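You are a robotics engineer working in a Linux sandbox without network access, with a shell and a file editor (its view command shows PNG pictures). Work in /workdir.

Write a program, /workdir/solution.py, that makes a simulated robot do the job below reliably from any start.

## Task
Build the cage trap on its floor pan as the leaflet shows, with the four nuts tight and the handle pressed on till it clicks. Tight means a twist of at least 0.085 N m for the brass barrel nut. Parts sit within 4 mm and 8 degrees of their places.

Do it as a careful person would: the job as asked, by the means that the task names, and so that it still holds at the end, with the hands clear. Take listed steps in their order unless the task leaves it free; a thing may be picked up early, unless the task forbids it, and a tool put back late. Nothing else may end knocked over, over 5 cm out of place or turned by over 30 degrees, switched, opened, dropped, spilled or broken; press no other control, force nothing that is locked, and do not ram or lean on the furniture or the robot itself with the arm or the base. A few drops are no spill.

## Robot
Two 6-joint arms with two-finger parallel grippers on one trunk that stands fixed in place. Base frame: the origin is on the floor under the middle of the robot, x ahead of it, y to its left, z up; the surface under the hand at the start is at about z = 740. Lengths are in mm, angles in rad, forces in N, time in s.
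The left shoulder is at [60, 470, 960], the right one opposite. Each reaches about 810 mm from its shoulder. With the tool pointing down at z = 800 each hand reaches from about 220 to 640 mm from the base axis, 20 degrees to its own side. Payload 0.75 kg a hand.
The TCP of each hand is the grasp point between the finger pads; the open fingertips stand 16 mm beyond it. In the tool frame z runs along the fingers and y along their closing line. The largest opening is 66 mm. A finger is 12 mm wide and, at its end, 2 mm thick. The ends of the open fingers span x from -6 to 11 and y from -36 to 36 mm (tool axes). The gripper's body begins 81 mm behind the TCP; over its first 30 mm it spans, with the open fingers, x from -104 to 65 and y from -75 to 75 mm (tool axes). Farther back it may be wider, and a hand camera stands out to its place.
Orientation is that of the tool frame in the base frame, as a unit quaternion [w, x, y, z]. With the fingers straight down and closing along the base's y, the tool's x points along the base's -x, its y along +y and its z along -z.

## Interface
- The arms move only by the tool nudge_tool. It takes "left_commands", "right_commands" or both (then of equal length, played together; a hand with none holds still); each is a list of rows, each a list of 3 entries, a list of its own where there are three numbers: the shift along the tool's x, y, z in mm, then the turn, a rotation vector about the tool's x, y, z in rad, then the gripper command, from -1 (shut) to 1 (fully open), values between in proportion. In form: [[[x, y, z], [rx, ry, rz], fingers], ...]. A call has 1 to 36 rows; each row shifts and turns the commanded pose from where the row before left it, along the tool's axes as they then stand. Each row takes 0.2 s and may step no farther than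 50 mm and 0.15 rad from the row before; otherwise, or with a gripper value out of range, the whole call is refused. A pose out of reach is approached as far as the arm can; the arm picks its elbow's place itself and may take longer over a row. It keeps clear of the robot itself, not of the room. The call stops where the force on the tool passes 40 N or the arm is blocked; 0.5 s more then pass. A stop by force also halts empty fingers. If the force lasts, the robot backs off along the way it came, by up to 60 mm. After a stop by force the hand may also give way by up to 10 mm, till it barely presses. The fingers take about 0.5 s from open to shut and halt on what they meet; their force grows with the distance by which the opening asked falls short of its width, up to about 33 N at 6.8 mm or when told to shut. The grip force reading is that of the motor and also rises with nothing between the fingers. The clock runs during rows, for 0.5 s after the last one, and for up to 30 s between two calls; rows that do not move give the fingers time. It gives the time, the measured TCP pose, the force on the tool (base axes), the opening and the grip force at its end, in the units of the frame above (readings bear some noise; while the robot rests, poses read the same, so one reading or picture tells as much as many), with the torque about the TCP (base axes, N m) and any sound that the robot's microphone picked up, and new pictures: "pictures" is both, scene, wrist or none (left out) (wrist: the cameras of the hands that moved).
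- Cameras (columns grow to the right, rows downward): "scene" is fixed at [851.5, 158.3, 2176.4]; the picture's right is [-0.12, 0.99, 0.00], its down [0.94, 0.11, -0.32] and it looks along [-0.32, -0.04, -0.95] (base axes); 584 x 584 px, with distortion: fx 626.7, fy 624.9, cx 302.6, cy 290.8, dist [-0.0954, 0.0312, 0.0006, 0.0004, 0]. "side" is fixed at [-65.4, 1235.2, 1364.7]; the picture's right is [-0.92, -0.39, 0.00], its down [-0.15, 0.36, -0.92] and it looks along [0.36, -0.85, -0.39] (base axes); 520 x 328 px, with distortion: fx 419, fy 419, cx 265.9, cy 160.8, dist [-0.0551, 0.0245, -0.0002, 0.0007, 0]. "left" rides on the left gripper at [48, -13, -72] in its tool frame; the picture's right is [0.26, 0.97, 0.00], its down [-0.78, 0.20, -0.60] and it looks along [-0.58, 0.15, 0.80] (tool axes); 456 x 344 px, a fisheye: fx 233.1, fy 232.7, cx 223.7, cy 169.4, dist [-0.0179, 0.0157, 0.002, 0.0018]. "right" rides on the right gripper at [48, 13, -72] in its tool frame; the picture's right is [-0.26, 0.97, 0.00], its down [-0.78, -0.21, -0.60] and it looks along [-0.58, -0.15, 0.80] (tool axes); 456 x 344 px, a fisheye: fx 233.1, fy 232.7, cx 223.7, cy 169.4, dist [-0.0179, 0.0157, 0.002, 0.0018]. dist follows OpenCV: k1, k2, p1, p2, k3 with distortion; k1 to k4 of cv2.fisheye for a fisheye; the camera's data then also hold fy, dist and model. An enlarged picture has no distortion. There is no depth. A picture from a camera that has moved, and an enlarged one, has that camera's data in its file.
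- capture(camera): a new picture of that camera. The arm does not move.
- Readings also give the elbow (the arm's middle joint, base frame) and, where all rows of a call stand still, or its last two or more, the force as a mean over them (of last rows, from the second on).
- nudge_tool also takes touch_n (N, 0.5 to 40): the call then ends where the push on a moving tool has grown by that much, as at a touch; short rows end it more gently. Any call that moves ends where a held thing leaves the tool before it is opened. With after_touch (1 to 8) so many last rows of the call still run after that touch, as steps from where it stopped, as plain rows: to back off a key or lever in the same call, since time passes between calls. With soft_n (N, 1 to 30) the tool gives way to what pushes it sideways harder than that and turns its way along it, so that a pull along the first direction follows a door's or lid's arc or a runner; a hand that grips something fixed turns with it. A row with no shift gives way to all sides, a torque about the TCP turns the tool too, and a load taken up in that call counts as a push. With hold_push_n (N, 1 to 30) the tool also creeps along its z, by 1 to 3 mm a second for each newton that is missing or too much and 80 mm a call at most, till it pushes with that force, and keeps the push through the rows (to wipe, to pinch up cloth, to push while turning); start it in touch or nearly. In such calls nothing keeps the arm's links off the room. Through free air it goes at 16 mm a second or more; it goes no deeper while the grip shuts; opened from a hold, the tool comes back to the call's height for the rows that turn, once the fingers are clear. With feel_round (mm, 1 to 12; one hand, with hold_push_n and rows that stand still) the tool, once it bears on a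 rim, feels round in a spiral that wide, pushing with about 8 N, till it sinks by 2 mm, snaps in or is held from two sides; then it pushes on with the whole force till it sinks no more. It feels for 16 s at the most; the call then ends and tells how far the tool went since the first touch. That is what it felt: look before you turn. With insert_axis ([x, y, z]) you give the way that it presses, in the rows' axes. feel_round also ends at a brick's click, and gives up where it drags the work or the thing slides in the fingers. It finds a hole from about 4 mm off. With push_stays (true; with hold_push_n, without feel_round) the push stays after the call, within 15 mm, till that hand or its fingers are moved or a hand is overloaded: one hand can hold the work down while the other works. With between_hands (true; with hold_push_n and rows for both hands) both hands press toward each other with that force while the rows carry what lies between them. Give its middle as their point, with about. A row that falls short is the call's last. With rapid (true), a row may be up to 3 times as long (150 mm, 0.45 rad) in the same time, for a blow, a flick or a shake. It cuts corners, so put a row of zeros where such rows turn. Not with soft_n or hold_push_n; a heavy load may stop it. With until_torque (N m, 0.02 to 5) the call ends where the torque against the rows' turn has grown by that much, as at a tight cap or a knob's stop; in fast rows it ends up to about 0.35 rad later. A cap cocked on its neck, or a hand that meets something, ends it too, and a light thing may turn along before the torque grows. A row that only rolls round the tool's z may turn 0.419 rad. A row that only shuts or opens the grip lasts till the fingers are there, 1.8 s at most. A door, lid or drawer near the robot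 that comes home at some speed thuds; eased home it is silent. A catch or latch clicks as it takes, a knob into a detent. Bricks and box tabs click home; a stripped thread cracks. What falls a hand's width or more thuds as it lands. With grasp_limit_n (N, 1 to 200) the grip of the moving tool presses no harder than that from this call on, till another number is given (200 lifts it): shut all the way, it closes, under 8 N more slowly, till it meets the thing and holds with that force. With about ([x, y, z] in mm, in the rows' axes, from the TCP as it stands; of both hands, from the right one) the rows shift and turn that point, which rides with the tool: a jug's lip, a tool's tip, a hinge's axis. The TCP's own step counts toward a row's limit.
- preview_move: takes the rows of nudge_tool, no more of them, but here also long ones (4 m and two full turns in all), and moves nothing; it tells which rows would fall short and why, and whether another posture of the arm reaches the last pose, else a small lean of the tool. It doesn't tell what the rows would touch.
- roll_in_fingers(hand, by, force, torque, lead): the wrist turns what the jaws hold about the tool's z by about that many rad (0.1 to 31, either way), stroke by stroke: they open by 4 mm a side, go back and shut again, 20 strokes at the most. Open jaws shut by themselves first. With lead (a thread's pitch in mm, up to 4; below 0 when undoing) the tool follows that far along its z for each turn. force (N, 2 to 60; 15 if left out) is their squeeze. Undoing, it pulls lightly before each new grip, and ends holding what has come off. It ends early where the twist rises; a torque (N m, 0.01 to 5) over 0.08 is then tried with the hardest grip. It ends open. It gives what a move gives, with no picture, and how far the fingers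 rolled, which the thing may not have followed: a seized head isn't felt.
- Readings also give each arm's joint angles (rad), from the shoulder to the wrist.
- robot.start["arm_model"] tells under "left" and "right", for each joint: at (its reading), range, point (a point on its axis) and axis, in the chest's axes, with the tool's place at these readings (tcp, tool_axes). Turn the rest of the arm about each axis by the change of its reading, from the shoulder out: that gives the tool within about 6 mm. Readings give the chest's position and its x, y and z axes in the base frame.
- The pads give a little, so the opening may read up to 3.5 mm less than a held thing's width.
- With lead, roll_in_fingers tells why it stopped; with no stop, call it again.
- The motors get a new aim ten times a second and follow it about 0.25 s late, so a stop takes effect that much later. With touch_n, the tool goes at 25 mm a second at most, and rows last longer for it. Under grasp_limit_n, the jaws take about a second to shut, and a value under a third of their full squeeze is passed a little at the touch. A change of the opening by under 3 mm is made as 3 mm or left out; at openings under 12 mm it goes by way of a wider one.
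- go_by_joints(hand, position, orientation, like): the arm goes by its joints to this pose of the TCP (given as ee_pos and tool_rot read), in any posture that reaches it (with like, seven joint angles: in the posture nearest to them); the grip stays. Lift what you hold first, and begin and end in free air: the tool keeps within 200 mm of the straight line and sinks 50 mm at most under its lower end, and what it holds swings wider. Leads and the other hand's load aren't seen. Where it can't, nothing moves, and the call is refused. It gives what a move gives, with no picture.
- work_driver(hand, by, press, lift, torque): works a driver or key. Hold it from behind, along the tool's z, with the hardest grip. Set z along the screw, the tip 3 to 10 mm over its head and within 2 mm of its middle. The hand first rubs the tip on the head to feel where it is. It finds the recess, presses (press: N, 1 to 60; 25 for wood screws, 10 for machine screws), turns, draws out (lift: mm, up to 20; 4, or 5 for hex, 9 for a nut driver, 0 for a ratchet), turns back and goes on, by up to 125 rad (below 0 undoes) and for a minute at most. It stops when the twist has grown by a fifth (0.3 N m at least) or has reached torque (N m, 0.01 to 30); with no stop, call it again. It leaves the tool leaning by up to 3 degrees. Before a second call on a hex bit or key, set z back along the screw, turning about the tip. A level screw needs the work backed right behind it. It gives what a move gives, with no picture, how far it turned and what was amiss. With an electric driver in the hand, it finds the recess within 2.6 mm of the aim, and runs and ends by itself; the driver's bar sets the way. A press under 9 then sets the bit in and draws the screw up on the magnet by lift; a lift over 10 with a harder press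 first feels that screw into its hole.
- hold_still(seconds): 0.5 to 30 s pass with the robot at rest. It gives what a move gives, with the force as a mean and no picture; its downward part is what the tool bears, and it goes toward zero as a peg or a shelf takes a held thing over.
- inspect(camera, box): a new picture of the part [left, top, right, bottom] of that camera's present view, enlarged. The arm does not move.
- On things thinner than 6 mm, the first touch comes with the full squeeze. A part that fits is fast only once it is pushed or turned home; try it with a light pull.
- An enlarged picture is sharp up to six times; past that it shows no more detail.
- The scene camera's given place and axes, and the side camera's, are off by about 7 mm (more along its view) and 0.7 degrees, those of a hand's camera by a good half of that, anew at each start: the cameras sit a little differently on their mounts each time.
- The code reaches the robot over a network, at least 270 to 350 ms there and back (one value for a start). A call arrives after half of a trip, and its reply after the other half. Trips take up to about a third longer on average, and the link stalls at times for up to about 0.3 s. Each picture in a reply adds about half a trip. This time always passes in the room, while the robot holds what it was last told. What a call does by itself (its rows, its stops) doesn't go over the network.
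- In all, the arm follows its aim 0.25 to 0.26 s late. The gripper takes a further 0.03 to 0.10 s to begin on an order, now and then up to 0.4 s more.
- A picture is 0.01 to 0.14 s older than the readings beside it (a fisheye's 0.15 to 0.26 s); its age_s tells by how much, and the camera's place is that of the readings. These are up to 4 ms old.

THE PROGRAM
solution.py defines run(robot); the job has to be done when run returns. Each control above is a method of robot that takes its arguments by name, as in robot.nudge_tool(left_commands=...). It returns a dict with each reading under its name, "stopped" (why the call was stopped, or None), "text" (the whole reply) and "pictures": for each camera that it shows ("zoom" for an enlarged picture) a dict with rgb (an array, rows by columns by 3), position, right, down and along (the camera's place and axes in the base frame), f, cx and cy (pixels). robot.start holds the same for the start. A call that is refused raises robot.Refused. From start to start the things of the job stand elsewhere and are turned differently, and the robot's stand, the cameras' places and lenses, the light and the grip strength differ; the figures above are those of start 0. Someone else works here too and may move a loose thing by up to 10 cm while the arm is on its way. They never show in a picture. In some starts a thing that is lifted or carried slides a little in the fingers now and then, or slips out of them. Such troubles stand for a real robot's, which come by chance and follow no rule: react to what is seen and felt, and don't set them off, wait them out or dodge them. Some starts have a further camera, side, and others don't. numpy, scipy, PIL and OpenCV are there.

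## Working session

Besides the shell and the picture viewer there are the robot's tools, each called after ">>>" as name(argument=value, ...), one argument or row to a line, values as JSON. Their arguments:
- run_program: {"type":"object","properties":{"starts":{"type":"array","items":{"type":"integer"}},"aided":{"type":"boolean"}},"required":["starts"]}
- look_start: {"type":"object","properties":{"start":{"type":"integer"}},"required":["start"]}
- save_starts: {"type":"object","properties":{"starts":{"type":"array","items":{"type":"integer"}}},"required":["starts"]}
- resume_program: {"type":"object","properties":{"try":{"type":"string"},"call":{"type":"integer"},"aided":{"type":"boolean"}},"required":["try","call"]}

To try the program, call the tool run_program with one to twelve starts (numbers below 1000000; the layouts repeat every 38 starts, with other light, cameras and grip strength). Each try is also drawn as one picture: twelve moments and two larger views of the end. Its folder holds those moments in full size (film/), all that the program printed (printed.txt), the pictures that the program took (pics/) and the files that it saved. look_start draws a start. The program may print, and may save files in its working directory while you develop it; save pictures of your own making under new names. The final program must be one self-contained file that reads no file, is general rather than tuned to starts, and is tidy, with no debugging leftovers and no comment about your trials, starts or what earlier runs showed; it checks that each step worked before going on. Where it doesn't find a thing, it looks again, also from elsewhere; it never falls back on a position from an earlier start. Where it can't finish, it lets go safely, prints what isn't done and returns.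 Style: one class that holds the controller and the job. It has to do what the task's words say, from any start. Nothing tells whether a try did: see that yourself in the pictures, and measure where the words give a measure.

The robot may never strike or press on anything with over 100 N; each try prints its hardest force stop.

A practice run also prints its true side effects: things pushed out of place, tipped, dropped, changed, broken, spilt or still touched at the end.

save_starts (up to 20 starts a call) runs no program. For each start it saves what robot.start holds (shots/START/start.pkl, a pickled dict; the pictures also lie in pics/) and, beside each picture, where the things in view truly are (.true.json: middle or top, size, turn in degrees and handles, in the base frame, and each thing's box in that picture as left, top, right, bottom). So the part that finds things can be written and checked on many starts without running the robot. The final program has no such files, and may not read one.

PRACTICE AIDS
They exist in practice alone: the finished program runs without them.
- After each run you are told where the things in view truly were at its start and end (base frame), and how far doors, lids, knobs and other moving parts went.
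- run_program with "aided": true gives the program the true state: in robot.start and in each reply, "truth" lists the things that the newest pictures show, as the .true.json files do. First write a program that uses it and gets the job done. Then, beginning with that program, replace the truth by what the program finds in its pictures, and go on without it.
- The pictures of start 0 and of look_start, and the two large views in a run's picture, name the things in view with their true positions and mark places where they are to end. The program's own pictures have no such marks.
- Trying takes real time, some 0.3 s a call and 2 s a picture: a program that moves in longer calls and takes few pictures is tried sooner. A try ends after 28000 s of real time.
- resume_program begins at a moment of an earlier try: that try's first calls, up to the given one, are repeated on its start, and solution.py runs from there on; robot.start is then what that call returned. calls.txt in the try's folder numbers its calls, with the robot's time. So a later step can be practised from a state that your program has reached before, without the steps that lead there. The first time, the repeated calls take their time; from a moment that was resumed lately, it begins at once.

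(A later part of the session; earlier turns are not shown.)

```bash
cd /workdir; cat /tmp/mock1.txt | grep -v Trying | cut -c1-330; grep -c Trying /tmp/mock1.txt; grep -v '\]     ' runs/015_start0/log.txt | grep -v register | cut -c1-230 | head -90
```

```text
1 (50, 50) FAILED sim 1019 calls 470 pics 210 cpu 54  |trea L, |cup L, |guar L, |post Rdown L, R1down L1, Rdown L, R, |pane L, L, |pane L, |roof Rair L, |nut Rdown L (l5.2), R (l1.3), Rdown L (l5.2), FAIL[there is no way to bring the nut to its place] |hand Rair L, |leve FAIL[there is no way to bring the lever to its place] |shu
2 (100, -150) FAILED sim 1510 calls 701 pics 315 cpu 50  |trea L L L3 R R R R R R R R Rdown FAIL[the treadle does not get to its place] |cup R, |guar Lair R, |post Rdown Rdown Rdown Rdown Rdown Rdown Rdown Rdown Rdown Rdown Rdown Rdown FAIL[the corner post does not get to its place] R, R, R, |pane L L L L L L L L L L L L FAIL[th
3 (50, -150) FAILED sim 1097 calls 461 pics 182 cpu 17  |trea L L2 R1 R2 L L1 L1 R1 R1 L1 R R FAIL[the treadle does not get to its place] |cup R, |guar L, |post Rdown L, R, R R, R, |pane Lair R, L, |pane L, |roof R, |nut L (l1.9), R (r3.0), R (l2.4), R (r5.2), |hand R, |leve R, |shut Lair R,
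4 (0, 50) FAILED sim 946 calls 443 pics 201 cpu 57  |trea L, |cup L, |guar L, |post Rdown L, R, L, R, |pane L, L, |pane L, |roof Rair L, |nut Rdown L (l5.2), R (r1.9), Rdown L (l5.6), FAIL[there is no way to bring the nut to its place] |hand Rdown L, |leve FAIL[there is no way to bring the lever to its place] |shut L L L L L L L
5 (100, -100) FAILED sim 1280 calls 579 pics 264 cpu 51  |trea L1 R1down R R R R R R R R R R FAIL[the treadle does not get to its place] |cup FAIL[there is no way to bring the bait cup to its place] |guar L, |post R1down L1, R, Rdown L, R, |pane L L L L L L L L L L L L FAIL[the long panel does not get to its place] L2, |pane L1,
6 (50, 0) FAILED sim 1057 calls 483 pics 185 cpu 200  |trea L1, |cup L, |guar L, |post Rdown L, Rdown R R R R R R FAIL[the right arm has no free way] Rdown L, R, |pane L, L, |pane L, |roof Rair Rair Rair Lair Rair Lair Rair Lair Rair Lair Rair Lair FAIL[the roof does not get to its place] |nut L1 L1 L1 L1 L1 L1 FAIL[the left arm
7 (0, -50) FAILED sim 762 calls 315 pics 123 cpu 37  |trea L1, |cup FAIL[there is no way to bring the bait cup to its place] |guar L, |post Rdown L, R, R R, R, |pane L, L, |pane L, |roof R, |nut Rdown L (l3.0), R (r2.3), R (l5.2), R (r5.2), |hand R, |leve R, |shut Lair R,
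9 (50, -100) FAILED sim 1001 calls 439 pics 178 cpu 34  |trea Ldown R R R Rdown R R R R R R R FAIL[the treadle does not get to its place] |cup R, |guar L, |post Rdown L, R, R, R, |pane Lair R, L, |pane L, |roof R, |nut R (l2.0), R (r2.6), R (l4.5), R (r5.2), |hand Rdown R, |leve FAIL[there is no way to bring the lever to its pla
10 (50, -100) FAILED sim 1049 calls 438 pics 173 cpu 44  |trea L1 R R R R R R R R R R R FAIL[the treadle does not get to its place] |cup R, |guar L, |post Rdown L, R, R R R R, R, |pane Lair R, L, |pane L, |roof R, |nut Rdown L (l2.0), R (r2.1), R (l5.2), R (r5.2), |hand FAIL[there is no way to bring the handle to its place] |lev
12 (150, 0) FAILED sim 2076 calls 1007 pics 472 cpu 93  |trea L1 L L3 L3down R1 R R FAIL[the treadle does not get to its place] |cup R R R R R R R R R R R R FAIL[the bait cup does not get to its place] |guar L1, |post Rdown L, Rdown Rdown Rdown Rdown Rdown Rdown Rdown Rdown Rdown Rdown Rdown Rdown FAIL[the right arm has no free 
13 (100, -50) FAILED sim 1565 calls 720 pics 327 cpu 48  |trea Ldown Rdown R R1 R R Rdown Rdown R R R R FAIL[the treadle does not get to its place] |cup R R R R R R R R R R R R FAIL[the bait cup does not get to its place] |guar L, |post Rdown L, Rdown R, Rdown L, R, |pane L L L L L L L L L L L L FAIL[the long panel does not get 
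14 (50, -50) FAILED sim 1043 calls 446 pics 178 cpu 28  |trea Ldown R Rdown R R1 Rdown Rdown R Rdown R Ldown R FAIL[the treadle does not get to its place] |cup R1, |guar L, |post Rdown L, R, R, R, |pane L, L, |pane L, |roof R, |nut Rdown L (l2.3), R (r2.3), R (l5.2), R (r5.6), |hand Rair L, |leve FAIL[there is no way to bring th
16 (50, -50) FAILED sim 1040 calls 457 pics 188 cpu 21  |trea Ldown R Rdown Rdown Rdown Rdown Rdown Rdown R R R R FAIL[the treadle does not get to its place] |cup R1, |guar L, |post Rdown L, R, Rdown L, R, |pane L, L, |pane L, |roof R, |nut Rdown L (l2.2), R (r2.0), R (l5.2), R (r5.6), |hand FAIL[there is no way to bring the han
18 (100, 0) FAILED sim 1874 calls 903 pics 432 cpu 86  |trea Ldown L Ldown Ldown Ldown Ldown Ldown Ldown Ldown Ldown Ldown Ldown FAIL[the treadle does not get to its place] |cup L L L L L L L L L L L L FAIL[the bait cup does not get to its place] |guar L, |post Rdown L, Rdown Rdown Rdown Rdown Rdown Rdown Rdown Rdown Rdown Rdown
19 (50, -150) FAILED sim 1240 calls 529 pics 222 cpu 57  |trea L1 R2 R R R R2 R R R1 R R R FAIL[the treadle does not get to its place] |cup R, |guar Lair R, |post Rdown Rdown Rdown Rdown Rdown Rdown Rdown Rdown Rdown Rdown Rdown Rdown FAIL[the corner post does not get to its place] R, R, R, |pane Lair R, L, |pane L, |roof R, |nu
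20 (150, -50) FAILED sim 2684 calls 1347 pics 664 cpu 97  |trea L1 L L1 L1 L L L L L L1 L R1 FAIL[the treadle does not get to its place] |cup R R R R R R R R R R R R FAIL[the bait cup does not get to its place] |guar L, |post Rdown Rdown Rdown Rdown Rdown Rdown Rdown Rdown Rdown Rdown Rdown Rdown FAIL[the corner post does not ge
21 (150, -100) FAILED sim 2499 calls 1263 pics 620 cpu 74  |trea L L L L1 L2 L L2 L3 FAIL[the treadle does not get to its place] |cup R R R R R R R R R R R R FAIL[the bait cup does not get to its place] |guar L2, |post Rdown Rdown Rdown Rdown Rdown Rdown Rdown Rdown Rdown Rdown Rdown Rdown FAIL[the corner post does not get to it
22 (100, 50) FAILED sim 1718 calls 843 pics 401 cpu 47  |trea L1 L L L L2 L L L L1 L L3 FAIL[the treadle does not get to its place] |cup L1, |guar L, |post Rdown L, Rdown Rdown Rdown Rdown Rdown Rdown Rdown Rdown Rdown Rdown Rdown Rdown FAIL[the corner post does not get to its place] Rdown L, R, |pane L L L L L L L L L L L L FAI
23 (0, -100) FAILED sim 1007 calls 430 pics 176 cpu 14  |trea R3 R R R R1 R R R R R R R1 FAIL[the treadle does not get to its place] |cup R, |guar L, |post Rdown L, R, R, R, |pane L, L, |pane L, |roof R, |nut R (l2.5), R (r5.2), R (l5.2), R (r5.6), |hand R, |leve R, |shut Lair R,
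24 (0, -150) OK sim 751 calls 318 pics 123 cpu 5  |trea L2down R, |cup R, |guar L, |post R, R, R, R, |pane Lair R, L, |pane L, |roof R, |nut L (l1.9), R (r5.2), R (l5.2), R (r5.2), |hand R, |leve R, |shut Lair R,
138
[71 t88 w144]   part bait cup (array([-140.34,  -29.24,    0.57]), array([0.02, 0.01, 1.  ]))
[71 t88 w144]   part nut (array([-139.69, -339.81,    0.29]), array([-0.,  0.,  1.]))
[71 t88 w144]   part nut (array([-196.72, -247.83,    0.25]), array([-0.,  0.,  1.]))
[71 t88 w144]   part nut (array([-118.69, -375.81,    0.45]), array([-0.,  0.,  1.]))
[71 t88 w144]   part nut (array([ -45.75, -365.82,    0.01]), array([0., 0., 1.]))
[71 t88 w144]   part handle (array([-173.62, -126.88,    0.19]), array([0., 0., 1.]))
[71 t88 w144]   part lever (array([127.91,  65.24, -17.99]), array([-0., -0.,  1.]))
[71 t88 w144] saved prep
[71 t88 w144] ===== treadle [ 0.  -7.5  3. ]
[71 t88 w144] PLAN treadle left pinch [-7.  41.  12.5] z [-0.  0. -1.] ->  [ 0.  -7.5  3. ] [-0.  0. -1.] q [-0.74  0.89  1.07 -0.04  1.17  2.37] cpu 0.01
[73 t114 w149] observe take treadle True match 0.82 0.81 290 step [ 0.21 -0.39 -0.14  1.14 -1.81  1.89] at [-144.79  122.11   19.86] true [-145.  122.   20.]
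[76 t119 w153] shut left (3, 200) 1.9 33.0 F [0.3 0.1 6.8] [0.02 0.12 0.03]
[81 t128 w164] observe gauge treadle True match 0.73 0.73 525 step [ 0.32  0.2   0.01 -1.21  1.45  7.78] at [ 0.17 -7.22 40.12] true [ 0. -7. 40.]
[91 t139 w177] observe put treadle True match 0.76 0.76 675 step [ 0.63 -1.19  0.33 -3.23  1.77  1.  ] at [ 0.63 -8.69 15.33] true [ 1. -8. 15.]
[91 t139 w177] saved treadle
[91 t139 w177] ===== bait cup [ 0. 82.  3.]
[91 t139 w177] PLAN bait cup left pinch [ 0.  0. 18.] z [-0.03 -0.13 -0.99] ->  [ 0. 82.  3.] [ 0.    0.12 -0.99] q [-0.7   0.87  1.12  0.05  1.24  0.8 ] cpu 0.07
[93 t145 w182] observe take bait cup True match 0.78 0.83 289 step [-0.26 -0.63 -0.46  1.08 -3.23  0.55] at [-140.36  -29.75   13.11] true [-140.  -29.   13.]
[96 t151 w186] shut left (34, 12) 33.2 9.2 F [-0.8  0.5  2.2] [ 0.08  0.08 -0.03]
[100 t159 w196] observe gauge bait cup True match 0.7 0.7 505 step [ -0.13  -1.    -0.41 -26.21   1.9   -0.75] at [ 0.99 80.05 36.22] true [ 1. 81. 36.]
[110 t170 w210] observe put bait cup True match 0.8 0.8 437 step [-0.42 -0.31  0.43  9.02  9.36  0.11] at [-0.42 81.69 16.43] true [ 0. 82. 16.]
[110 t170 w210] saved cup
[110 t170 w210] ===== bait guard [ 0. 52.  3.]
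[110 t170 w210] PLAN bait guard left pinch [22.  0. 47.] z [-0.26  0.   -0.97] ->  [ 0. 52.  3.] [ 0.26 -0.   -0.97] q [-0.81  0.64  1.46  0.21  0.87  2.15] cpu 0.01
[112 t174 w215] observe take bait guard True match 0.72 0.73 187 step [-0.07 -0.82  2.31 -5.1  -3.04 -2.47] at [-105.07  314.18   33.31] true [-105.  315.   31.]
[115 t179 w221] shut left (3, 200) 1.9 33.3 F [2.2 0.2 4.8] [-0.02  0.08 -0.05]
[119 t187 w234] observe gauge bait guard True match 0.65 0.72 540 step [-0.94  0.29 -2.67 -7.07 -1.26 10.9 ] at [-1.06 51.58 61.01] true [-1. 52. 60.]
[126 t194 w246] observe gauge bait guard True match 0.74 0.73 374 step [-0.03 -0.28  0.14  1.52 -1.28 -3.9 ] at [-0.6  51.75 40.39] true [ 0. 52. 40.]
[131 t200 w259] observe put bait guard True match 0.72 0.73 442 step [ 0.37 -0.33 -0.73  2.84 -0.1   6.18] at [ 0.37 51.67 33.27] true [ 0. 52. 34.]
[131 t200 w259] saved guard
[131 t200 w259] ===== corner post [ 52. 110.   3.]
[131 t200 w260] PLAN corner post right pinch [ 0. -3. 88.] z [ 0.12 -0.   -0.99] ->  [-152.05  -48.67    0.  ] [-0.08  0.09 -0.99] q [1.01 0.75 1.1  0.16 1.25 1.88] cpu 0.34
[133 t206 w265] observe take corner post True match 0.61 0.64 391 step [ 0.35 -0.16 -0.52 -1.44 -2.32 -0.05] at [ -81.65 -203.16   51.98] true [ -82. -203.   52.]
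[136 t211 w270] shut right (20, 200) 19.2 32.8 F [-0.3 -0.2  2.9] [ 0.14 -0.07  0.  ]
[142 t226 w297] observe gauge corner post True match 0.65 0.65 1388 step [-0.72  1.78  0.9   8.68 -0.4  -1.06] at [-152.93  -42.84   67.17] true [-153.  -43.   67.]
[148 t234 w309] observe put corner post True match 0.64 0.64 1461 step [ 0.3   1.11  0.14  2.12 -0.39 -5.49] at [-151.43  -43.33   52.64] true [-152.  -44.   52.]
[148 t234 w309] PLAN corner post left pinch [ 3.  0. 88.] z [-0.2  -0.17 -0.97] ->  [ 52. 110.   3.] [ 0.26  0.   -0.97] q [-0.62  0.65  1.29  0.14  1.   -0.74] cpu 0.01
[151 t241 w316] observe take corner post True match 0.69 0.67 630 step [-0.15 -0.44  0.19 -2.82 -0.76  8.47] at [-151.58  -43.77   52.82] true [-152.  -44.   52.]
[154 t246 w321] shut left (20, 200) 19.6 32.8 F [-0.7  0.9  5.5] [ 0.09  0.03 -0.03]
[159 t256 w340] observe gauge corner post True match 0.7 0.7 1411 step [-0.35 -0.09  0.37  1.2   0.81 -4.2 ] at [ 48.73 106.44 189.46] true [ 49. 107. 189.]
[165 t261 w355] observe gauge corner post True match 0.71 0.71 1379 step [ 0.01 -0.04 -0.04  0.63 -1.65  0.2 ] at [ 47.94 106.94 162.47] true [ 48. 108. 162.]
[174 t274 w385] observe put corner post True match 0.66 0.66 1221 step [ 0.14 -1.05  0.12  0.82 -0.15 -2.69] at [ 49.14 105.95  55.62] true [ 49. 106.  55.]
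[174 t274 w386] saved post
[174 t274 w386] ===== corner post [  52. -110.    3.]
[174 t274 w386] PLAN corner post right pinch [ 0. -3. 88.] z [-0.5   0.   -0.87] ->  [  52. -110.    3.] [ 0.5  -0.   -0.87] q [ 0.86  0.84  1.03 -0.44  0.97 -2.03] cpu 0.01
[176 t279 w391] observe take corner post True match 0.64 0.65 308 step [-0.2  -0.94 -0.71 -7.15  3.75 18.11] at [ -82.2  -265.94   51.79] true [ -82. -265.   52.]
[179 t284 w397] shut right (20, 200) 19.4 32.9 F [ 3.9  2.1 -0.2] [-0.11  0.06  0.06]
[184 t295 w419] observe gauge corner post True match 0.53 0.6 679 step [ -1.44   1.03   0.52  -4.86   4.21 -12.13] at [  47.65 -105.36  189.25] true [  47. -106.  190.]
[190 t301 w437] observe gauge corner post True match 0.49 0.58 688 step [-1.21  1.93  0.12  7.82  2.44 -1.16] at [  48.35 -106.05  163.18] true [  48. -106.  163.]
[199 t314 w477] observe put corner post True match 0.67 0.67 951 step [ 0.32  0.54  0.14  0.08 -2.02 -2.33] at [  49.32 -106.46   55.64] true [  49. -106.   55.]
[199 t314 w477] saved post
[199 t314 w477] ===== corner post [-52. 110.   3.]
[199 t314 w478] PLAN corner post right pinch [ 0. -3. 88.] z [ 0.12  0.   -0.99] ->  [-159.53  -44.12    0.  ] [ 0.09  0.09 -0.99] q [ 1.09  0.69  1.2  -0.    1.12  0.36] cpu 0.34
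[201 t320 w485] observe take corner post True match 0.63 0.64 343 step [ 0.39 -0.31  0.3   0.5  -1.52  5.78] at [ -81.61 -327.31   52.8 ] true [ -82. -327.   52.]
[204 t325 w490] shut right (20, 200) 19.2 32.7 F [-0.7  0.3  5.1] [-0.04  0.16 -0.02]
[209 t332 w517] observe gauge corner post True match 0.26 0.6 794 step [ -4.87  -2.93  -2.21 -94.38 115.93   7.19] at [-161.41  -46.87   63.63] true [-161.  -46.   63.]
[215 t340 w535] observe put corner post True match 0.65 0.65 921 step [ 1.17  1.39  0.01 -1.8   0.73 -0.52] at [-154.12  -42.7    52.51] true [-154.  -42.   52.]
[215 t340 w535] PLAN corner post left pinch [ 3.  0. 88.] z [ 0.09 -0.09 -0.99] ->  [-52. 110.   3.] [ 0.   -0.12 -0.99] q [-0.64  0.47  1.59 -0.16  1.01  0.96] cpu 0.01
[218 t349 w549] observe take corner post True match 0.56 0.56 356 step [ -0.54   0.04   0.26   2.87   0.14 -10.66] at [-154.66  -42.67   52.77] true [-154.  -42.   52.]
[221 t354 w554] shut left (20, 200) 19.6 33.1 F [-1.3  1.3  3.1] [-0.09 -0.02  0.01]
[226 t363 w572] observe gauge corner post True match 0.72 0.72 753 step [ 0.08  0.34  0.08 -0.94 -6.15 -8.51] at [-49.42 106.49 187.51] true [-49. 106. 187.]
[232 t369 w588] observe gauge corner post True match 0.69 0.69 730 step [-0.07  0.07 -0.96  0.88 -1.55  1.53] at [-49.6  107.7  163.37] true [-49. 108. 163.]
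[241 t382 w609] observe put corner post True match 0.68 0.68 793 step [ 0.44  0.01  0.56  1.   -0.53  3.47] at [-48.56 107.01  56.06] true [-48. 107.  55.]
[241 t382 w609] saved post
[241 t382 w609] ===== corner post [ -52. -110.    3.]
[241 t382 w609] PLAN corner post right pinch [ 3.  0. 50.] z [ 0.   -0.12 -0.99] ->  [ -52. -110.    3.] [ 0.12 -0.   -0.99] q [ 0.89  0.8   1.13 -0.06  1.13  0.97] cpu 0.01
[243 t387 w615] observe take corner post True match 0.56 0.57 365 step [ 0.23 -0.7   0.22 -0.16 -3.68 -2.34] at [ -81.77 -389.7    52.72] true [ -82. -389.   52.]
[246 t392 w619] shut right (20, 200) 19.6 32.9 F [-0.8  0.7  3. ] [ 0.04 -0.06  0.04]
[251 t400 w632] observe gauge corner post True match 0.67 0.66 604 step [-0.01  0.9   0.49  2.2   6.21  0.41] at [ -49.56 -106.05  189.04] true [ -50. -106.  189.]
[256 t405 w639] observe gauge corner post True match 0.62 0.64 638 step [ 0.1   0.14 -0.63  0.23  1.62  0.53] at [ -48.66 -107.01  164.04] true [ -49. -107.  164.]
[265 t418 w662] observe put corner post True match 0.74 0.74 696 step [  0.67  -0.04   0.17   0.65   2.89 -19.33] at [ -48.33 -107.04   55.67] true [ -48. -107.   55.]
[265 t418 w662] saved post
[265 t418 w662] ===== long panel [52.  0.  7.]
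[265 t418 w662] PLAN long panel left pinch [ 0.  0. 85.] z [-0.   -0.5  -0.87] ->  [52.  0.  7.] [-0.   -0.5  -0.87] q [-0.56  0.84  1.02 -0.55  1.04 -1.96] cpu 0.01
[267 t423 w666] observe take long panel True match 0.71 0.71 237 step [ 0.09 -0.96 -1.42  8.28  7.49 -2.33] at [ 20.09 299.04  48.58] true [ 20. 300.  50.]
[270 t428 w671] shut left (3, 200) 2.0 32.4 F [-0.8  1.1  1.3] [ 0.16 -0.12 -0.01]
[275 t436 w684] observe gauge long panel True match 0.82 0.83 519 step [ 0.13  1.25  1.51 -6.93  4.29  7.85] at [ 51.86   2.06 175.56] true [ 52.   2. 175.]
[283 t449 w712] observe gauge long panel True match 0.62 0.82 605 step [ -0.46  -2.35   0.26 -79.04  11.25  -4.92] at [ 54.48  -1.03 149.64] true [ 54.  -2. 150.]
[295 t480 w788] RECOVER RuntimeError: the long panel sticks 37 mm above its place
[295 t480 w788] PLAN long panel left pinch [-2.51  0.32 82.34] z [ 0.05 -0.46 -0.89] ->  [52.  0.  7.] [ 0.01 -0.42 -0.91] q [-0.59  0.87  0.94 -0.43  1.09 -2.05] cpu 0.0
[298 t482 w794] observe gauge long panel True match 0.33 0.39 581 step [  0.45  -3.18 -11.21 -88.67  -1.08 -29.4 ] at [ 51.26  -3.06 165.66] true [ 51. -16. 183.]
[306 t490 w804] observe gauge long panel True match 0.36 0.41 616 step [  0.13  -1.71   0.27 -16.23  -0.82  -1.61] at [ 52.43  -2.3  148.71] true [ 52. -16. 164.]
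[324 t535 w907] RECOVER RuntimeError: the long panel sticks 6 mm above its place
[324 t535 w907] PLAN long panel left pinch [-2.8   0.79 93.46] z [ 0.06 -0.36 -0.93] -> air [-133.84   36.18  209.06] [-0.21 -0.24 -0.95] q [-0.77  0.33  1.12 -0.37  1.66 -1.64] cpu 0.11
[329 t546 w923] observe take long panel True match 0.64 0.65 284 step [ -1.6    2.7   -3.34 -68.06 -12.88 -12.77] at [-135.86   39.73  255.67] true [-142.   30.  276.]
[332 t552 w929] shut right (3, 200) 2.0 32.8 F [-0.4 -3.9 -0.1] [-0.03  0.15  0.07]
[334 t555 w933] PLAN long panel right pinch [-38.54   0.    82.07] z [ 0.51  0.45 -0.73] -> air [-170.9   -99.63  172.93] [ 0.02  0.63 -0.78] q [ 0.84  0.01  1.83  0.61  0.83 -0.99] cpu 0.11
[338 t560 w943] observe take long panel True match 0.59 0.59 377 step [ -2.41   0.34   0.23  10.61 -19.88 -43.63] at [-173.73  -95.86  221.23] true [-172. -105.  238.]
[341 t566 w948] shut left (3, 200) 2.0 33.2 F [-1.9  3.8 -0.1] [-0.23  0.04  0.18]
[343 t569 w952] PLAN long panel left pinch [-0.29  0.   85.42] z [ 0.01 -0.55 -0.84] -> air [-163.74   43.54  185.65] [ 0.03 -0.49 -0.87] q [-0.81 -0.01  1.74 -0.42  1.03 -2.33] cpu 0.11
```

```bash
cd /workdir && awk -F'[][ ]' '$2>=148 && $2<=174' runs/015_start0/log.txt | cut -c1-220; awk -F'[][ ]' '$2>=270 && $2<=298' runs/015_start0/log.txt | cut -c1-220; ls runs/015_start0/dbg | sed -n '40,60p' | tr '\n' ' '
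```

```text
[148 t234 w309] observe put corner post True match 0.64 0.64 1461 step [ 0.3   1.11  0.14  2.12 -0.39 -5.49] at [-151.43  -43.33   52.64] true [-152.  -44.   52.]
[148 t234 w309] PLAN corner post left pinch [ 3.  0. 88.] z [-0.2  -0.17 -0.97] ->  [ 52. 110.   3.] [ 0.26  0.   -0.97] q [-0.62  0.65  1.29  0.14  1.   -0.74] cpu 0.01
[149 t239 w312]     r traverse<travel<park<make_way 14 at [-160.84 -533.77  250.05] miss [-0.6 -0.8  1.1 -3.7 -2.9 -3.7] F [ 2.7  0.5 -0.2] [-0.03 -0.1  -0.04] o 66.0
[150 t241 w315]     l traverse<travel<take 8 at [-146.6   -38.34  131.14] miss [-1.7 -0.4 -0.5 -1.1  3.6 -6.1] F [ 0.1 -1.  -1.8] [0.07 0.04 0.  ] o 40.0
[151 t241 w316] observe take corner post True match 0.69 0.67 630 step [-0.15 -0.44  0.19 -2.82 -0.76  8.47] at [-151.58  -43.77   52.82] true [-152.  -44.   52.]
[152 t243 w318]     l glide<take 3 at [-147.71  -41.03  113.18] miss [ 1.3  0.4  0.7 -1.1  1.2  1.8] F [-0.9  0.3  1.8] [ 0.09  0.03 -0.04] o 40.0
[153 t245 w319]     l glide<take 4 at [-153.71  -45.59   87.95] miss [ 0.2  0.1 -0.4 -0.8  1.9  4.2] F [ 0.8 -0.1  1. ] [0.09 0.01 0.  ] o 40.0
[154 t246 w321] shut left (20, 200) 19.6 32.8 F [-0.7  0.9  5.5] [ 0.09  0.03 -0.03]
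[155 t247 w325]     l glide 3 at [-153.83  -44.8   100.56] miss [ 0.3  0.8 -1.9  2.  -3.5  1.4] F [ 0.9 -0.9 -3.2] [-0.09 -0.02  0.  ] o 19.6 part [-151.41  -46.81   13.42]
[156 t252 w330]     l traverse<travel<put 18 at [ 52.48 106.39 223.12] miss [ 0.4 -0.6 -1.   2.6  1.7 -3.2] F [ 5.3 -3.4  0.3] [0.01 0.08 0.  ] o 19.6 part [ 52.22 109.62 135.98]
[157 t256 w335]     r traverse<watch<put 12 at [-41.21 -79.33 251.8 ] miss [-1.9  0.4 -3.6 -3.8 -0.5  1.6] F [-2.  -1.6  0. ] [-0.01  0.02  0.12] o 66.0
[159 t256 w340] observe gauge corner post True match 0.7 0.7 1411 step [-0.35 -0.09  0.37  1.2   0.81 -4.2 ] at [ 48.73 106.44 189.46] true [ 49. 107. 189.]
[160 t258 w341]     l glide<lower<put 3 at [ 52.02 106.43 212.61] miss [-0.2 -1.   0.3  0.1 -2.4 -6.5] F [ 4.9 -4.5 -0.6] [0.04 0.12 0.03] o 19.6 part [ 52.   108.99 125.28]
[161 t259 w343]     l settle<lower<put 1 at [ 52.32 107.4  212.47] miss [ 0.1 -0.1  0.1 -5.3  0.8  5.9] F [-1.5  1.4 -0.4] [ 0.01 -0.1   0.01] o 19.6 part [ 51.99 109.49 125.13]
[162 t260 w345]     l glide<lower<put 2 at [ 51.77 107.43 205.47] miss [-0.5 -0.  -1.  -0.6  5.   1.8] F [ 1.  -1.4  1. ] [-0.02  0.07  0.02] o 19.6 part [ 51.08 109.93 118.15]
[163 t261 w349]     l glide<lower<put 2 at [ 51.17 107.24 197.34] miss [-1.1 -0.2 -2.1  5.3 -0.1 -0.4] F [ 3.7 -2.4  0.6] [0.01 0.12 0.05] o 19.6 part [ 50.94 110.25 110.03]
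[165 t261 w355] observe gauge corner post True match 0.71 0.71 1379 step [ 0.01 -0.04 -0.04  0.63 -1.65  0.2 ] at [ 47.94 106.94 162.47] true [ 48. 108. 162.]
[166 t264 w361]     l glide<lower<put 5 at [ 51.67 106.71 171.51] miss [-0.6 -0.8 -0.6  2.   0.8 -1. ] F [-0.5  0.1  0.5] [0.04 0.05 0.04] o 19.6 part [ 51.3  109.42  84.39]
[167 t266 w364]     l glide<lower<put 5 at [ 51.65 107.14 146.5 ] miss [-0.7 -0.3 -0.   2.1  1.  -2.8] F [ 0.  -0.2  0.4] [0.01 0.08 0.03] o 19.6 part [ 51.26 109.85  59.38]
[168 t268 w369]     l glide<lower<put 5 at [ 51.91 106.67 121.06] miss [-0.4 -0.8 -0.4  1.   2.  -6.1] F [ 0.  -1.   0.8] [ 0.05  0.13 -0.01] o 19.6 part [ 51.45 109.29  33.94]
[169 t270 w373]     l glide<lower<put 5 at [ 51.39 106.65  95.64] miss [-0.9 -0.8 -0.4  0.7  1.7 -8.7] F [-0.8  0.2  0.6] [ 0.03  0.09 -0.01] o 19.6 part [ 50.96 109.25   8.52]
[170 t271 w377]     l glide<lower<put 3 at [ 52.25 106.33  90.45] miss [-0.1 -1.1  3.1 -1.7 -2.9 -9.6] F [-0.7  0.2  5.3] [0.17 0.26 0.05] o 19.6 part [ 52.22 108.72   3.31]
[172 t274 w380]     l glide<back_off<put 5 at [ 41.31 106.83 132.99] miss [ 0.4  0.2 -0.9 -1.4 -0.2 -3.8] F [ 1.   0.  -0.9] [-0.01 -0.05  0.  ] o 29.6
[174 t274 w385] observe put corner post True match 0.66 0.66 1221 step [ 0.14 -1.05  0.12  0.82 -0.15 -2.69] at [ 49.14 105.95  55.62] true [ 49. 106.  55.]
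[174 t274 w386] saved post
[174 t274 w386] ===== corner post [  52. -110.    3.]
[174 t274 w386] PLAN corner post right pinch [ 0. -3. 88.] z [-0.5   0.   -0.87] ->  [  52. -110.    3.] [ 0.5  -0.   -0.87] q [ 0.86  0.84  1.03 -0.44  0.97 -2.03] cpu 0.01
[270 t428 w671] shut left (3, 200) 2.0 32.4 F [-0.8  1.1  1.3] [ 0.16 -0.12 -0.01]
[271 t429 w674]     l glide 4 at [ 18.94 298.34 112.62] miss [-0.6 -0.  -0.8 -1.5  5.5  3.7] F [ 1.  -0.5 -3. ] [ 0.01 -0.08  0.09] o 1.9 part [ 17.73 299.3   28.84]
[272 t434 w678]     l traverse<travel<put 17 at [ 51.91   0.21 207.21] miss [-0.1  0.6  0.4  1.2  0.9 -3.1] F [ 6.9 -4.5 -0.4] [ 0.09  0.04 -0.03] o 1.9 part [ 51.84   0.7  123.42]
[273 t436 w681]     r traverse<watch<put 6 at [-77.01   2.66 247.3 ] miss [-1.6  1.  -1.5 -6.4  4.6 -2.6] F [-1.5 -6.  -0.5] [-0.03  0.08 -0.09] o 66.0
[275 t436 w684] observe gauge long panel True match 0.82 0.83 519 step [ 0.13  1.25  1.51 -6.93  4.29  7.85] at [ 51.86   2.06 175.56] true [ 52.   2. 175.]
[276 t439 w686]     l glide<lower<put 4 at [ 51.87  -2.05 193.34] miss [ 0.2  0.2 -0.1 -0.7  0.8  2.1] F [-0.5  0.9 -0.1] [ 0.02  0.02 -0.05] o 1.9 part [ 52.1    0.15 110.86]
[277 t440 w687]     l glide<lower<put 2 at [ 52.37  -3.5  189.58] miss [ 0.7 -1.2  2.2 -5.  -2.7  0.2] F [-0.1  0.4  4.3] [-0.18  0.07 -0.05] o 1.9 part [ 52.9   -1.65 107.09]
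[278 t441 w690]     l glide<lower<put 2 at [ 51.82  -2.69 188.35] miss [ 0.1 -0.4  4.8 -6.3 -3.4  2.9] F [ 6.3 -3.7  1.7] [-0.12  0.01  0.02] o 1.9 part [ 52.4   -0.95 105.86]
[279 t444 w697]     l feel_round<lower<put 13 at [ 50.89  -3.49 186.64] miss [-0.8 -1.2  1.3 -8.5 -0.1 -5. ] F [-3.4  2.9 -1.3] [-0.06 -0.07  0.02] o 1.9 part [ 51.21  -1.94 104.15]
[280 t446 w700]     l glide<lower<put 2 at [ 52.86  -2.16 184.55] miss [ 1.2  0.1  3.9 -9.3 -2.2 -3.7] F [-1.6  1.   3.8] [-0.27  0.11 -0.05] o 2.0 part [ 53.36  -0.68 102.06]
[281 t449 w708]     l feel_round<lower<put 13 at [ 54.58  -0.75 181.87] miss [ 2.9  1.5  0.3 -6.2 -2.3  9.4] F [2.3 1.4 5.2] [-0.19  0.16 -0.09] o 2.0 part [55.06  1.01 99.38]
[283 t449 w712] observe gauge long panel True match 0.62 0.82 605 step [ -0.46  -2.35   0.26 -79.04  11.25  -4.92] at [ 54.48  -1.03 149.64] true [ 54.  -2. 150.]
[284 t452 w717]     l glide<lower<put 5 at [ 58.04   6.89 165.07] miss [ 6.4  9.4  7.9 -6.2  0.3 21. ] F [-8.9 10.2  6.1] [-0.31  0.23 -0.09] o 2.4 part [58.29  8.89 82.72]
[285 t455 w726]     l feel_round<lower<put 13 at [ 53.29  -0.79 165.92] miss [ 1.6  1.7  3.9 -2.6 -5.4  7.3] F [-0.3  0.2 -1.6] [-0.1  -0.08  0.11] o 1.9 part [54.04  1.5  83.58]
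[286 t457 w730]     l glide<lower<put 5 at [ 57.47   1.36 149.89] miss [  5.8   3.9   9.   -9.6 -11.2   6.4] F [-0.9  2.9  7.2] [-0.18  0.11 -0.12] o 2.0 part [58.71  3.08 67.53]
[287 t461 w740]     l feel_round<lower<put 13 at [ 54.49  -0.22 149.45] miss [ 2.8  2.3  2.6 -4.4 -5.4  4.3] F [ 6.7 -3.5  1.7] [-0.11  0.07  0.02] o 1.9 part [55.25  1.92 67.11]
[288 t462 w745]     l glide<lower<put 5 at [ 57.87   1.36 131.4 ] miss [  6.2   3.9   7.  -15.3 -10.6   8.1] F [ 1.3  1.9 10.4] [ 0.15  0.15 -0.11] o 2.0 part [59.05  2.62 49.04]
[289 t466 w753]     l feel_round<lower<put 13 at [ 55.72   0.18 131.58] miss [ 4.   2.7  3.2 -6.9 -7.7  8.8] F [-2.6  2.4  0.9] [-0.04 -0.08  0.03] o 1.9 part [56.66  2.12 49.23]
[290 t468 w758]     l glide<lower<put 5 at [ 60.94  -0.31 131.32] miss [  9.3   2.2  24.8 -33.2 -27.9  11.9] F [-3.6  6.5 18.6] [ 0.2   0.37 -0.17] o 2.4 part [63.54 -0.52 48.98]
[291 t471 w767]     l feel_round<lower<put 13 at [ 55.15   0.75 132.25] miss [ 3.5  3.3  3.9 -4.2 -6.5  0.6] F [ 2.7 -1.2 -0.9] [-0.05  0.04 -0.03] o 1.9 part [56.    2.91 49.91]
[292 t473 w771]     l glide<lower<put 5 at [ 60.49  -0.13 130.8 ] miss [  8.8   2.4  23.5 -34.3 -28.9   5.6] F [-1.5  6.4 18.1] [ 0.1   0.34 -0.24] o 2.4 part [63.19 -0.45 48.46]
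[293 t476 w780]     l feel_round<lower<put 13 at [ 55.9    0.41 131.16] miss [ 4.2  2.9  3.4 -2.9 -2.8 14.8] F [-4.6  3.6  2.5] [ 0.05 -0.03  0.19] o 2.0 part [56.42  2.68 48.81]
[294 t478 w784]     l glide<lower<put 5 at [ 54.34 -11.98 126.53] miss [  2.7  -9.5  20.4 -41.6 -22.   22. ] F [ 6.1 -4.8 14.5] [0.06 0.   0.17] o 2.0 part [ 56.46 -12.87  44.18]
[295 t480 w788]     l glide<put 7 at [ 55.6  -10.72 205.05] miss [ 1.3  1.3 -0.3 -2.7 -1.9  2.7] F [-5.1  3.6 -2.4] [-0.07 -0.04  0.05] o 1.9 part [ 57.88 -11.83 122.71]
[295 t480 w788] RECOVER RuntimeError: the long panel sticks 37 mm above its place
[295 t480 w788] PLAN long panel left pinch [-2.51  0.32 82.34] z [ 0.05 -0.46 -0.89] ->  [52.  0.  7.] [ 0.01 -0.42 -0.91] q [-0.59  0.87  0.94 -0.43  1.09 -2.05] cpu 0.0
[296 t482 w790]     l traverse<travel<put 4 at [ 50.36  -2.36 209.21] miss [-1.3  0.1  3.9 -0.9 -3.8 -5. ] F [-0.1  0.3 -1.3] [-0.07 -0.03  0.02] o 1.9 part [ 51.01   0.07 126.87]
[298 t482 w794] observe gauge long panel True match 0.33 0.39 581 step [  0.45  -3.18 -11.21 -88.67  -1.08 -29.4 ] at [ 51.26  -3.06 165.66] true [ 51. -16. 183.]
0184_040_gauge.jpg 0190_041_gauge.jpg 0199_042_put.jpg 0201_043_take.jpg 0209_044_gauge.jpg 0215_045_put.jpg 0218_046_take.jpg 0226_047_gauge.jpg 0232_048_gauge.jpg 0241_049_put.jpg 0243_050_take.jpg 0251_051_gauge.jpg 0256_052_gauge.jpg 0265_053_put.jpg 0267_054_take.jpg 0275_055_gauge.jpg 0283_056_gauge.jpg 0298_057_gauge.jpg 0306_058_gauge.jpg 0329_059_take.jpg 0338_060_take.jpg 
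```

```bash
cd /workdir && awk -F'[][ ]' '$2>=70 && $2<=150' runs/015_start15/log.txt | grep -v register| cut -c1-210
```

```text
[80 t84 w145]   part bait cup (array([119.01,  41.32,   0.28]), array([-0., -0.,  1.]))
[80 t84 w145]   part nut (array([-123.88, -406.14,   -0.24]), array([0., 0., 1.]))
[80 t84 w145]   part nut (array([-172.87, -373.94,   -0.55]), array([-0.,  0.,  1.]))
[80 t84 w145]   part nut (array([-114.85, -133.27,   -0.52]), array([-0.,  0.,  1.]))
[80 t84 w145]   part nut (array([ -49.9 , -388.17,   -0.48]), array([0., 0., 1.]))
[80 t84 w145]   part handle (array([-151.93,   33.71,   -0.01]), array([0., 0., 1.]))
[80 t84 w145]   part lever (array([-192.19,  282.89,    0.09]), array([ 0., -0.,  1.]))
[80 t84 w145] saved prep
[80 t84 w145] ===== nut [-52.  110.  116.3]
[80 t84 w145] PLAN nut right pinch [ 0.  0. 10.] z [-0.    0.71 -0.71] ->  [-52.  110.  116.3] [ 0.18  0.68 -0.71] q [1.   1.03 0.65 0.33 0.71 2.61] cpu 0.04
[81 t125 w148]     r traverse<travel<take 14 at [-124.03 -437.48   41.73] miss [-0.2  0.4  0.1  0.4  0.5 -0.5] F [ 1.6 -0.4  0.6] [0.05 0.07 0.07] o 34.0
[82 t125 w149] observe take nut True match 0.42 0.62 103 step [ -1.05   4.12  -8.4  -10.3   -8.05  95.78] at [-124.92 -402.     -0.64] true [-124. -406.    8.]
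[83 t128 w151]     r glide<take 4 at [-123.96 -419.16   19.38] miss [-0.6  0.2  0.1  0.7  0.5 -3.2] F [-2.3  0.6  1. ] [0.1  0.04 0.06] o 34.0
[84 t129 w152]     r glide<take 4 at [-123.31 -408.04    7.61] miss [  1.6  -6.1   6.3  12.    7.8 -20. ] F [-8.1 -9.7 25.8] [0.01 0.35 0.11] o 34.9
[85 t130 w155]     r settle<take 1 at [-122.2  -407.32    7.66] miss [  2.7  -5.3   6.3  16.6   8.6 -27.2] F [-10.4 -12.3  32.7] [0.16 0.52 0.24] o 35.3
[87 t133 w160] RECOVER RuntimeError: the right arm was stopped: stopped in row 1 (right hand): the force on the tool passed its limit at 43 N (the readings are from after the stop); the commanded pose is now th
[87 t133 w160] PLAN nut right pinch [ 0.  0. 10.] z [ 0.36 -0.61 -0.71] ->  [-52.  110.  116.3] [ 0.35  0.61 -0.71] q [ 1.07  1.02  0.66 -0.02  0.66 -0.03] cpu 0.06
[88 t137 w164]     r traverse<travel<take 15 at [-190.24 -347.03   39.9 ] miss [-1.4 -0.7 -1.3 -4.4  6.   3.6] F [-0.4 -2.8  1.6] [-0.05  0.   -0.05] o 34.0
[89 t137 w165] observe take nut True match 0.36 0.4 154 step [ -0.83   0.94   0.4    2.91   5.23 -22.39] at [-173.7  -372.99    7.85] true [-173. -374.    8.]
[90 t139 w166]     r glide<take 3 at [-181.65 -356.55   28.32] miss [ 0.5  1.   0.7 -0.4 -5.   1.4] F [-0.3  1.3  1.5] [-0.07  0.   -0.09] o 34.0
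[91 t141 w167]     r glide<take 4 at [-174.22 -372.38    9.72] miss [-0.5  0.6 -0.1  0.3 -2.  -3.9] F [1.3 0.8 1.1] [-0.05  0.01 -0.05] o 34.0
[92 t142 w169] shut right (14, 200) 12.2 32.7 F [0.  1.9 0.5] [-0.06 -0.01 -0.06]
[93 t144 w171]     r glide 3 at [-173.08 -372.62   23.86] miss [ 0.7  0.5 -0.5  2.3  3.6  2. ] F [-0.3  1.9 -2.8] [0.07 0.01 0.04] o 12.2 part [-173.19 -372.52   14.36]
[94 t149 w176]     r traverse<travel<put 22 at [-53.74 110.63 149.57] miss [-1.8  0.6  3.1  5.8 -4.9  3.6] F [ 4.5  7.7 -0.6] [-0.08  0.02  0.02] o 12.2 part [-53.73 110.62 140.07]
[95 t152 w179]     l traverse<watch<put 7 at [-49.68 294.07 238.45] miss [ 0.2 -0.5 -0.6 -1.2  6.5 -2. ] F [-2.3 -0.4  0.5] [ 0.07 -0.05  0.05] o 66.1
[97 t152 w182] observe gauge nut True match 0.63 0.62 206 step [  0.46   1.76   0.29 -10.87  10.25  -1.32] at [-53.27 112.27 148.77] true [-54. 112. 148.]
[98 t154 w184]     r glide<lower<put 4 at [-52.56 107.63 132.47] miss [ 0.4 -1.1 -2.3 -2.8 -1.2 -2.8] F [ 4.9  8.4 -0.9] [-0.08 -0.03  0.01] o 12.2 part [-51.57 108.84 122.66]
[99 t155 w184]     r settle<lower<put 1 at [-53.65 107.89 132.96] miss [-0.7 -0.9 -1.9 -6.7  8.4 -3.5] F [-3.3 -6.7 -1. ] [ 0.04 -0.08  0.03] o 12.2 part [-52.76 109.07 123.13]
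[100 t156 w185]     r settle<lower<put 1 at [-53.84 109.52 133.78] miss [-0.9  0.8 -1.  -1.4  2.6  6.5] F [ 1.3  3.  -1.8] [ 0.06 -0.05  0.01] o 12.2 part [-52.9  110.76 123.96]
[101 t157 w186]     r settle<lower<put 1 at [-53.45 109.23 137.12] miss [-0.5  0.5  2.3  7.  -0.4  1.3] F [ 4.9  9.2 -1. ] [-0.05  0.08  0.01] o 12.2 part [-52.48 110.55 127.32]
[102 t159 w188]     r settle<lower<put 1 at [-51.33 107.32 133.01] miss [ 1.6 -1.4 -1.8 -4.1 -3.  -8.8] F [-2.6 -3.8  0. ] [-0.01  0.02  0.02] o 12.2 part [-50.32 108.51 123.2 ]
[103 t160 w190]     r glide<lower<put 2 at [-52.35 108.27 125.48] miss [ 0.6 -0.5 -1.5 -5.3  2.6 -5.6] F [-1.6 -2.2  0.9] [-0.22  0.15  0.  ] o 12.2 part [-51.4  109.46 115.66]
[105 t163 w193]     r glide<back_off<put 5 at [-67.35  81.4  157.83] miss [ 0.9  0.5  0.9  0.8 -6.2 -3.4] F [ 4.8  6.6 -0.2] [-0.08  0.03  0.  ] o 24.1
[107 t163 w196] observe put nut True match 0.49 0.51 276 step [ 0.36  0.72 -0.31 -9.63 17.92 -0.94] at [-51.64 110.72 123.99] true [-52. 110. 124.]
[108 t169 w199]     r traverse<travel<park<make_way 17 at [-159.72 -533.42  250.17] miss [ 0.5 -0.4  1.2 -0.9 -5.3  0.2] F [ 2.3 -0.6  1. ] [-0.07 -0.07  0.  ] o 66.1
[109 t174 w202]     l traverse<travel<tighten 18 at [-52.58 110.44 150.68] miss [-0.6  0.4 -0.8 -0.4  2.8 -2.8] F [-2.5  3.7 -0.3] [0.05 0.02 0.02] o 28.1
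[110 t177 w204]     r traverse<watch<tighten 12 at [   7.71 -113.11  238.05] miss [-0.9 -0.6 -0.7 -2.8  2.1  3.8] F [-4.6 -1.6  1. ] [-0.04  0.    0.03] o 66.1
[111 t179 w205]     l glide<tighten 4 at [-50.74 109.47 127.55] miss [ 1.3 -0.5  1.1 -0.2 -0.7 -1.6] F [ 0.1 -0.3  1.4] [0.06 0.12 0.01] o 28.1
[112 t180 w207]     l settle<tighten 1 at [-51.34 109.78 126.  ] miss [ 0.7 -0.2 -0.5 -0.7 -1.7 -2.6] F [ 3.6 -3.   0.9] [0.07 0.06 0.02] o 28.1
[113 t182 w209] shut left (14, 15) 13.1 15.7 F [ 3.4 -3.8 -0.2] [0.09 0.07 0.03]
[114 t186 w219]     l tighten 16 at [-51.49 110.18 126.29] miss [ 0.5  0.2  2.6 -2.2 -4.8  5.3] F [ 1.6 -1.8  0.2] [ 0.11  0.1  -0.02] o 13.0
[116 t192 w225]     l tighten 16 at [-50.56 108.75 126.31] miss [ 1.4 -1.2  1.1 -4.1 -6.8  1. ] F [ 4.  -3.2 -0.3] [ 0.02  0.06 -0.01] o 28.1
[118 t192 w228] observe tighten nut True match 0.49 0.53 259 step [ 0.03 -0.47 -0.63 -7.39 -0.82 -0.38] at [-51.6  110.24 123.35] true [-52. 110. 123.]
[119 t194 w229]     l settle<tighten 1 at [-51.54 111.22 125.88] miss [ 0.5  1.2  0.  -0.3  1.3  1.8] F [ 3.2 -2.7 -0.6] [-0.04 -0.05  0.02] o 28.1
[120 t196 w232] shut left (14, 15) 13.1 13.4 F [ 3.7 -4.   0.3] [0.11 0.09 0.  ]
[121 t200 w243]     l tighten 16 at [-52.01 110.99 125.08] miss [-0.   1.   2.   1.4  1.8  4.8] F [ 0.1 -1.1  2.2] [0.12 0.08 0.  ] o 13.1
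[123 t205 w250]     l tighten 16 at [-50.86 109.1  125.4 ] miss [ 1.1 -0.9  0.8 -3.1 -4.4 -1.8] F [ 1.7 -1.3 -0.5] [-0.09 -0.07 -0.01] o 28.3
[125 t205 w253] observe tighten nut True match 0.48 0.52 267 step [ 1.22 -0.82 -0.51 -0.02  9.81 -0.03] at [-50.39 109.42 122.84] true [-51. 110. 122.]
[126 t208 w254]     l settle<tighten 1 at [-51.4  111.35 124.95] miss [ 0.6  1.3 -0.4 -0.5 -1.8  1.3] F [ 3.7 -2.8 -0.6] [ 0.01 -0.05 -0.03] o 28.3
[127 t209 w255]     l settle<tighten 1 at [-54.08 109.34 123.64] miss [-2.1 -0.7 -1.7  5.4  4.3  2.9] F [-3.   3.3  0.1] [-0.07 -0.05 -0.03] o 28.3
[128 t210 w256]     l settle<tighten 1 at [-50.9  110.63 127.44] miss [ 1.1  0.6  2.1 -3.1 -1.9  3.2] F [ 0.9 -0.5 -1.5] [0.04 0.03 0.04] o 28.3
[129 t211 w257]     l settle<tighten 1 at [-51.97 110.46 124.28] miss [ 0.   0.5 -1.1  0.9  1.8 -0.2] F [0.4 0.  0.6] [ 0.03  0.   -0.01] o 28.3
[130 t213 w260] shut left (14, 15) 13.1 14.0 F [1.  0.3 3. ] [-0.09  0.04  0.04]
[131 t217 w270]     l tighten 16 at [-51.69 110.72 122.19] miss [ 0.3  0.7 -0.4  1.3  0.9  5.1] F [ 2.8 -1.8 -1.5] [0.08 0.08 0.02] o 13.1
[133 t222 w277]     l tighten 16 at [-50.69 109.03 125.02] miss [ 1.3 -1.   1.  -4.4 -4.1 -2.2] F [ 3.4 -3.4  0.4] [0.   0.05 0.  ] o 28.3
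[135 t222 w279] observe tighten nut True match 0.5 0.54 261 step [ 0.11 -0.22 -0.47  0.35 -5.23  0.38] at [-50.28 109.2  122.37] true [-51. 110. 122.]
[136 t224 w280]     l settle<tighten 1 at [-52.38 110.32 124.77] miss [-0.4  0.3 -0.1  0.9  0.9 -0.8] F [ 2.  -2.1 -0.7] [-0.07 -0.06 -0.02] o 28.3
[137 t226 w283] shut left (14, 15) 13.1 12.8 F [ 5.  -2.9  0.1] [ 0.07  0.06 -0.03]
[138 t230 w296]     l tighten 16 at [-52.59 110.79 124.05] miss [-0.6  0.8  2.   1.3  3.1  3.4] F [-0.6  0.5  1.1] [0.1  0.16 0.02] o 13.1
[140 t236 w302]     l tighten 16 at [-50.69 109.49 124.62] miss [ 1.3 -0.5  1.  -4.8 -3.8 -1.6] F [ 3.5 -2.6 -0.8] [0.03 0.09 0.01] o 28.3
[142 t236 w305] observe tighten nut True match 0.49 0.45 265 step [ 0.06  0.13 -0.94  2.93 -1.53  0.21] at [-50.22 109.33 121.42] true [-51. 110. 121.]
[143 t238 w306]     l settle<tighten 1 at [-52.95 111.37 124.56] miss [-1.   1.4  0.6  4.2  3.6 -0.7] F [1.4 0.3 0. ] [-0.09 -0.04  0.  ] o 28.3
[144 t239 w307]     l settle<tighten 1 at [-51.7  108.78 121.95] miss [ 0.3 -1.2 -2.  -0.7 -2.7 -2.4] F [-2.   1.1  0.6] [ 0.07  0.07 -0.02] o 28.3
[145 t240 w307]     l settle<tighten 1 at [-51.03 110.57 123.32] miss [ 1.   0.6 -0.6 -4.   2.1  6.4] F [ 0.7 -0.8 -2. ] [-0.08 -0.08 -0.03] o 28.3
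[146 t242 w310] shut left (14, 15) 13.0 13.2 F [ 2.5 -0.7  0. ] [ 0.02  0.09 -0.02]
[147 t246 w322]     l tighten 16 at [-51.48 109.68 123.49] miss [ 0.5 -0.3  2.3 -1.5 -2.2  2.8] F [ 1.2 -2.   1.7] [0.09 0.1  0.03] o 12.8
[149 t252 w328]     l tighten 16 at [-50.58 109.25 123.63] miss [ 1.4 -0.8  1.  -3.8 -4.6 -5.6] F [ 3.3 -2.8 -0.3] [-0.05 -0.04 -0.01] o 28.4
```

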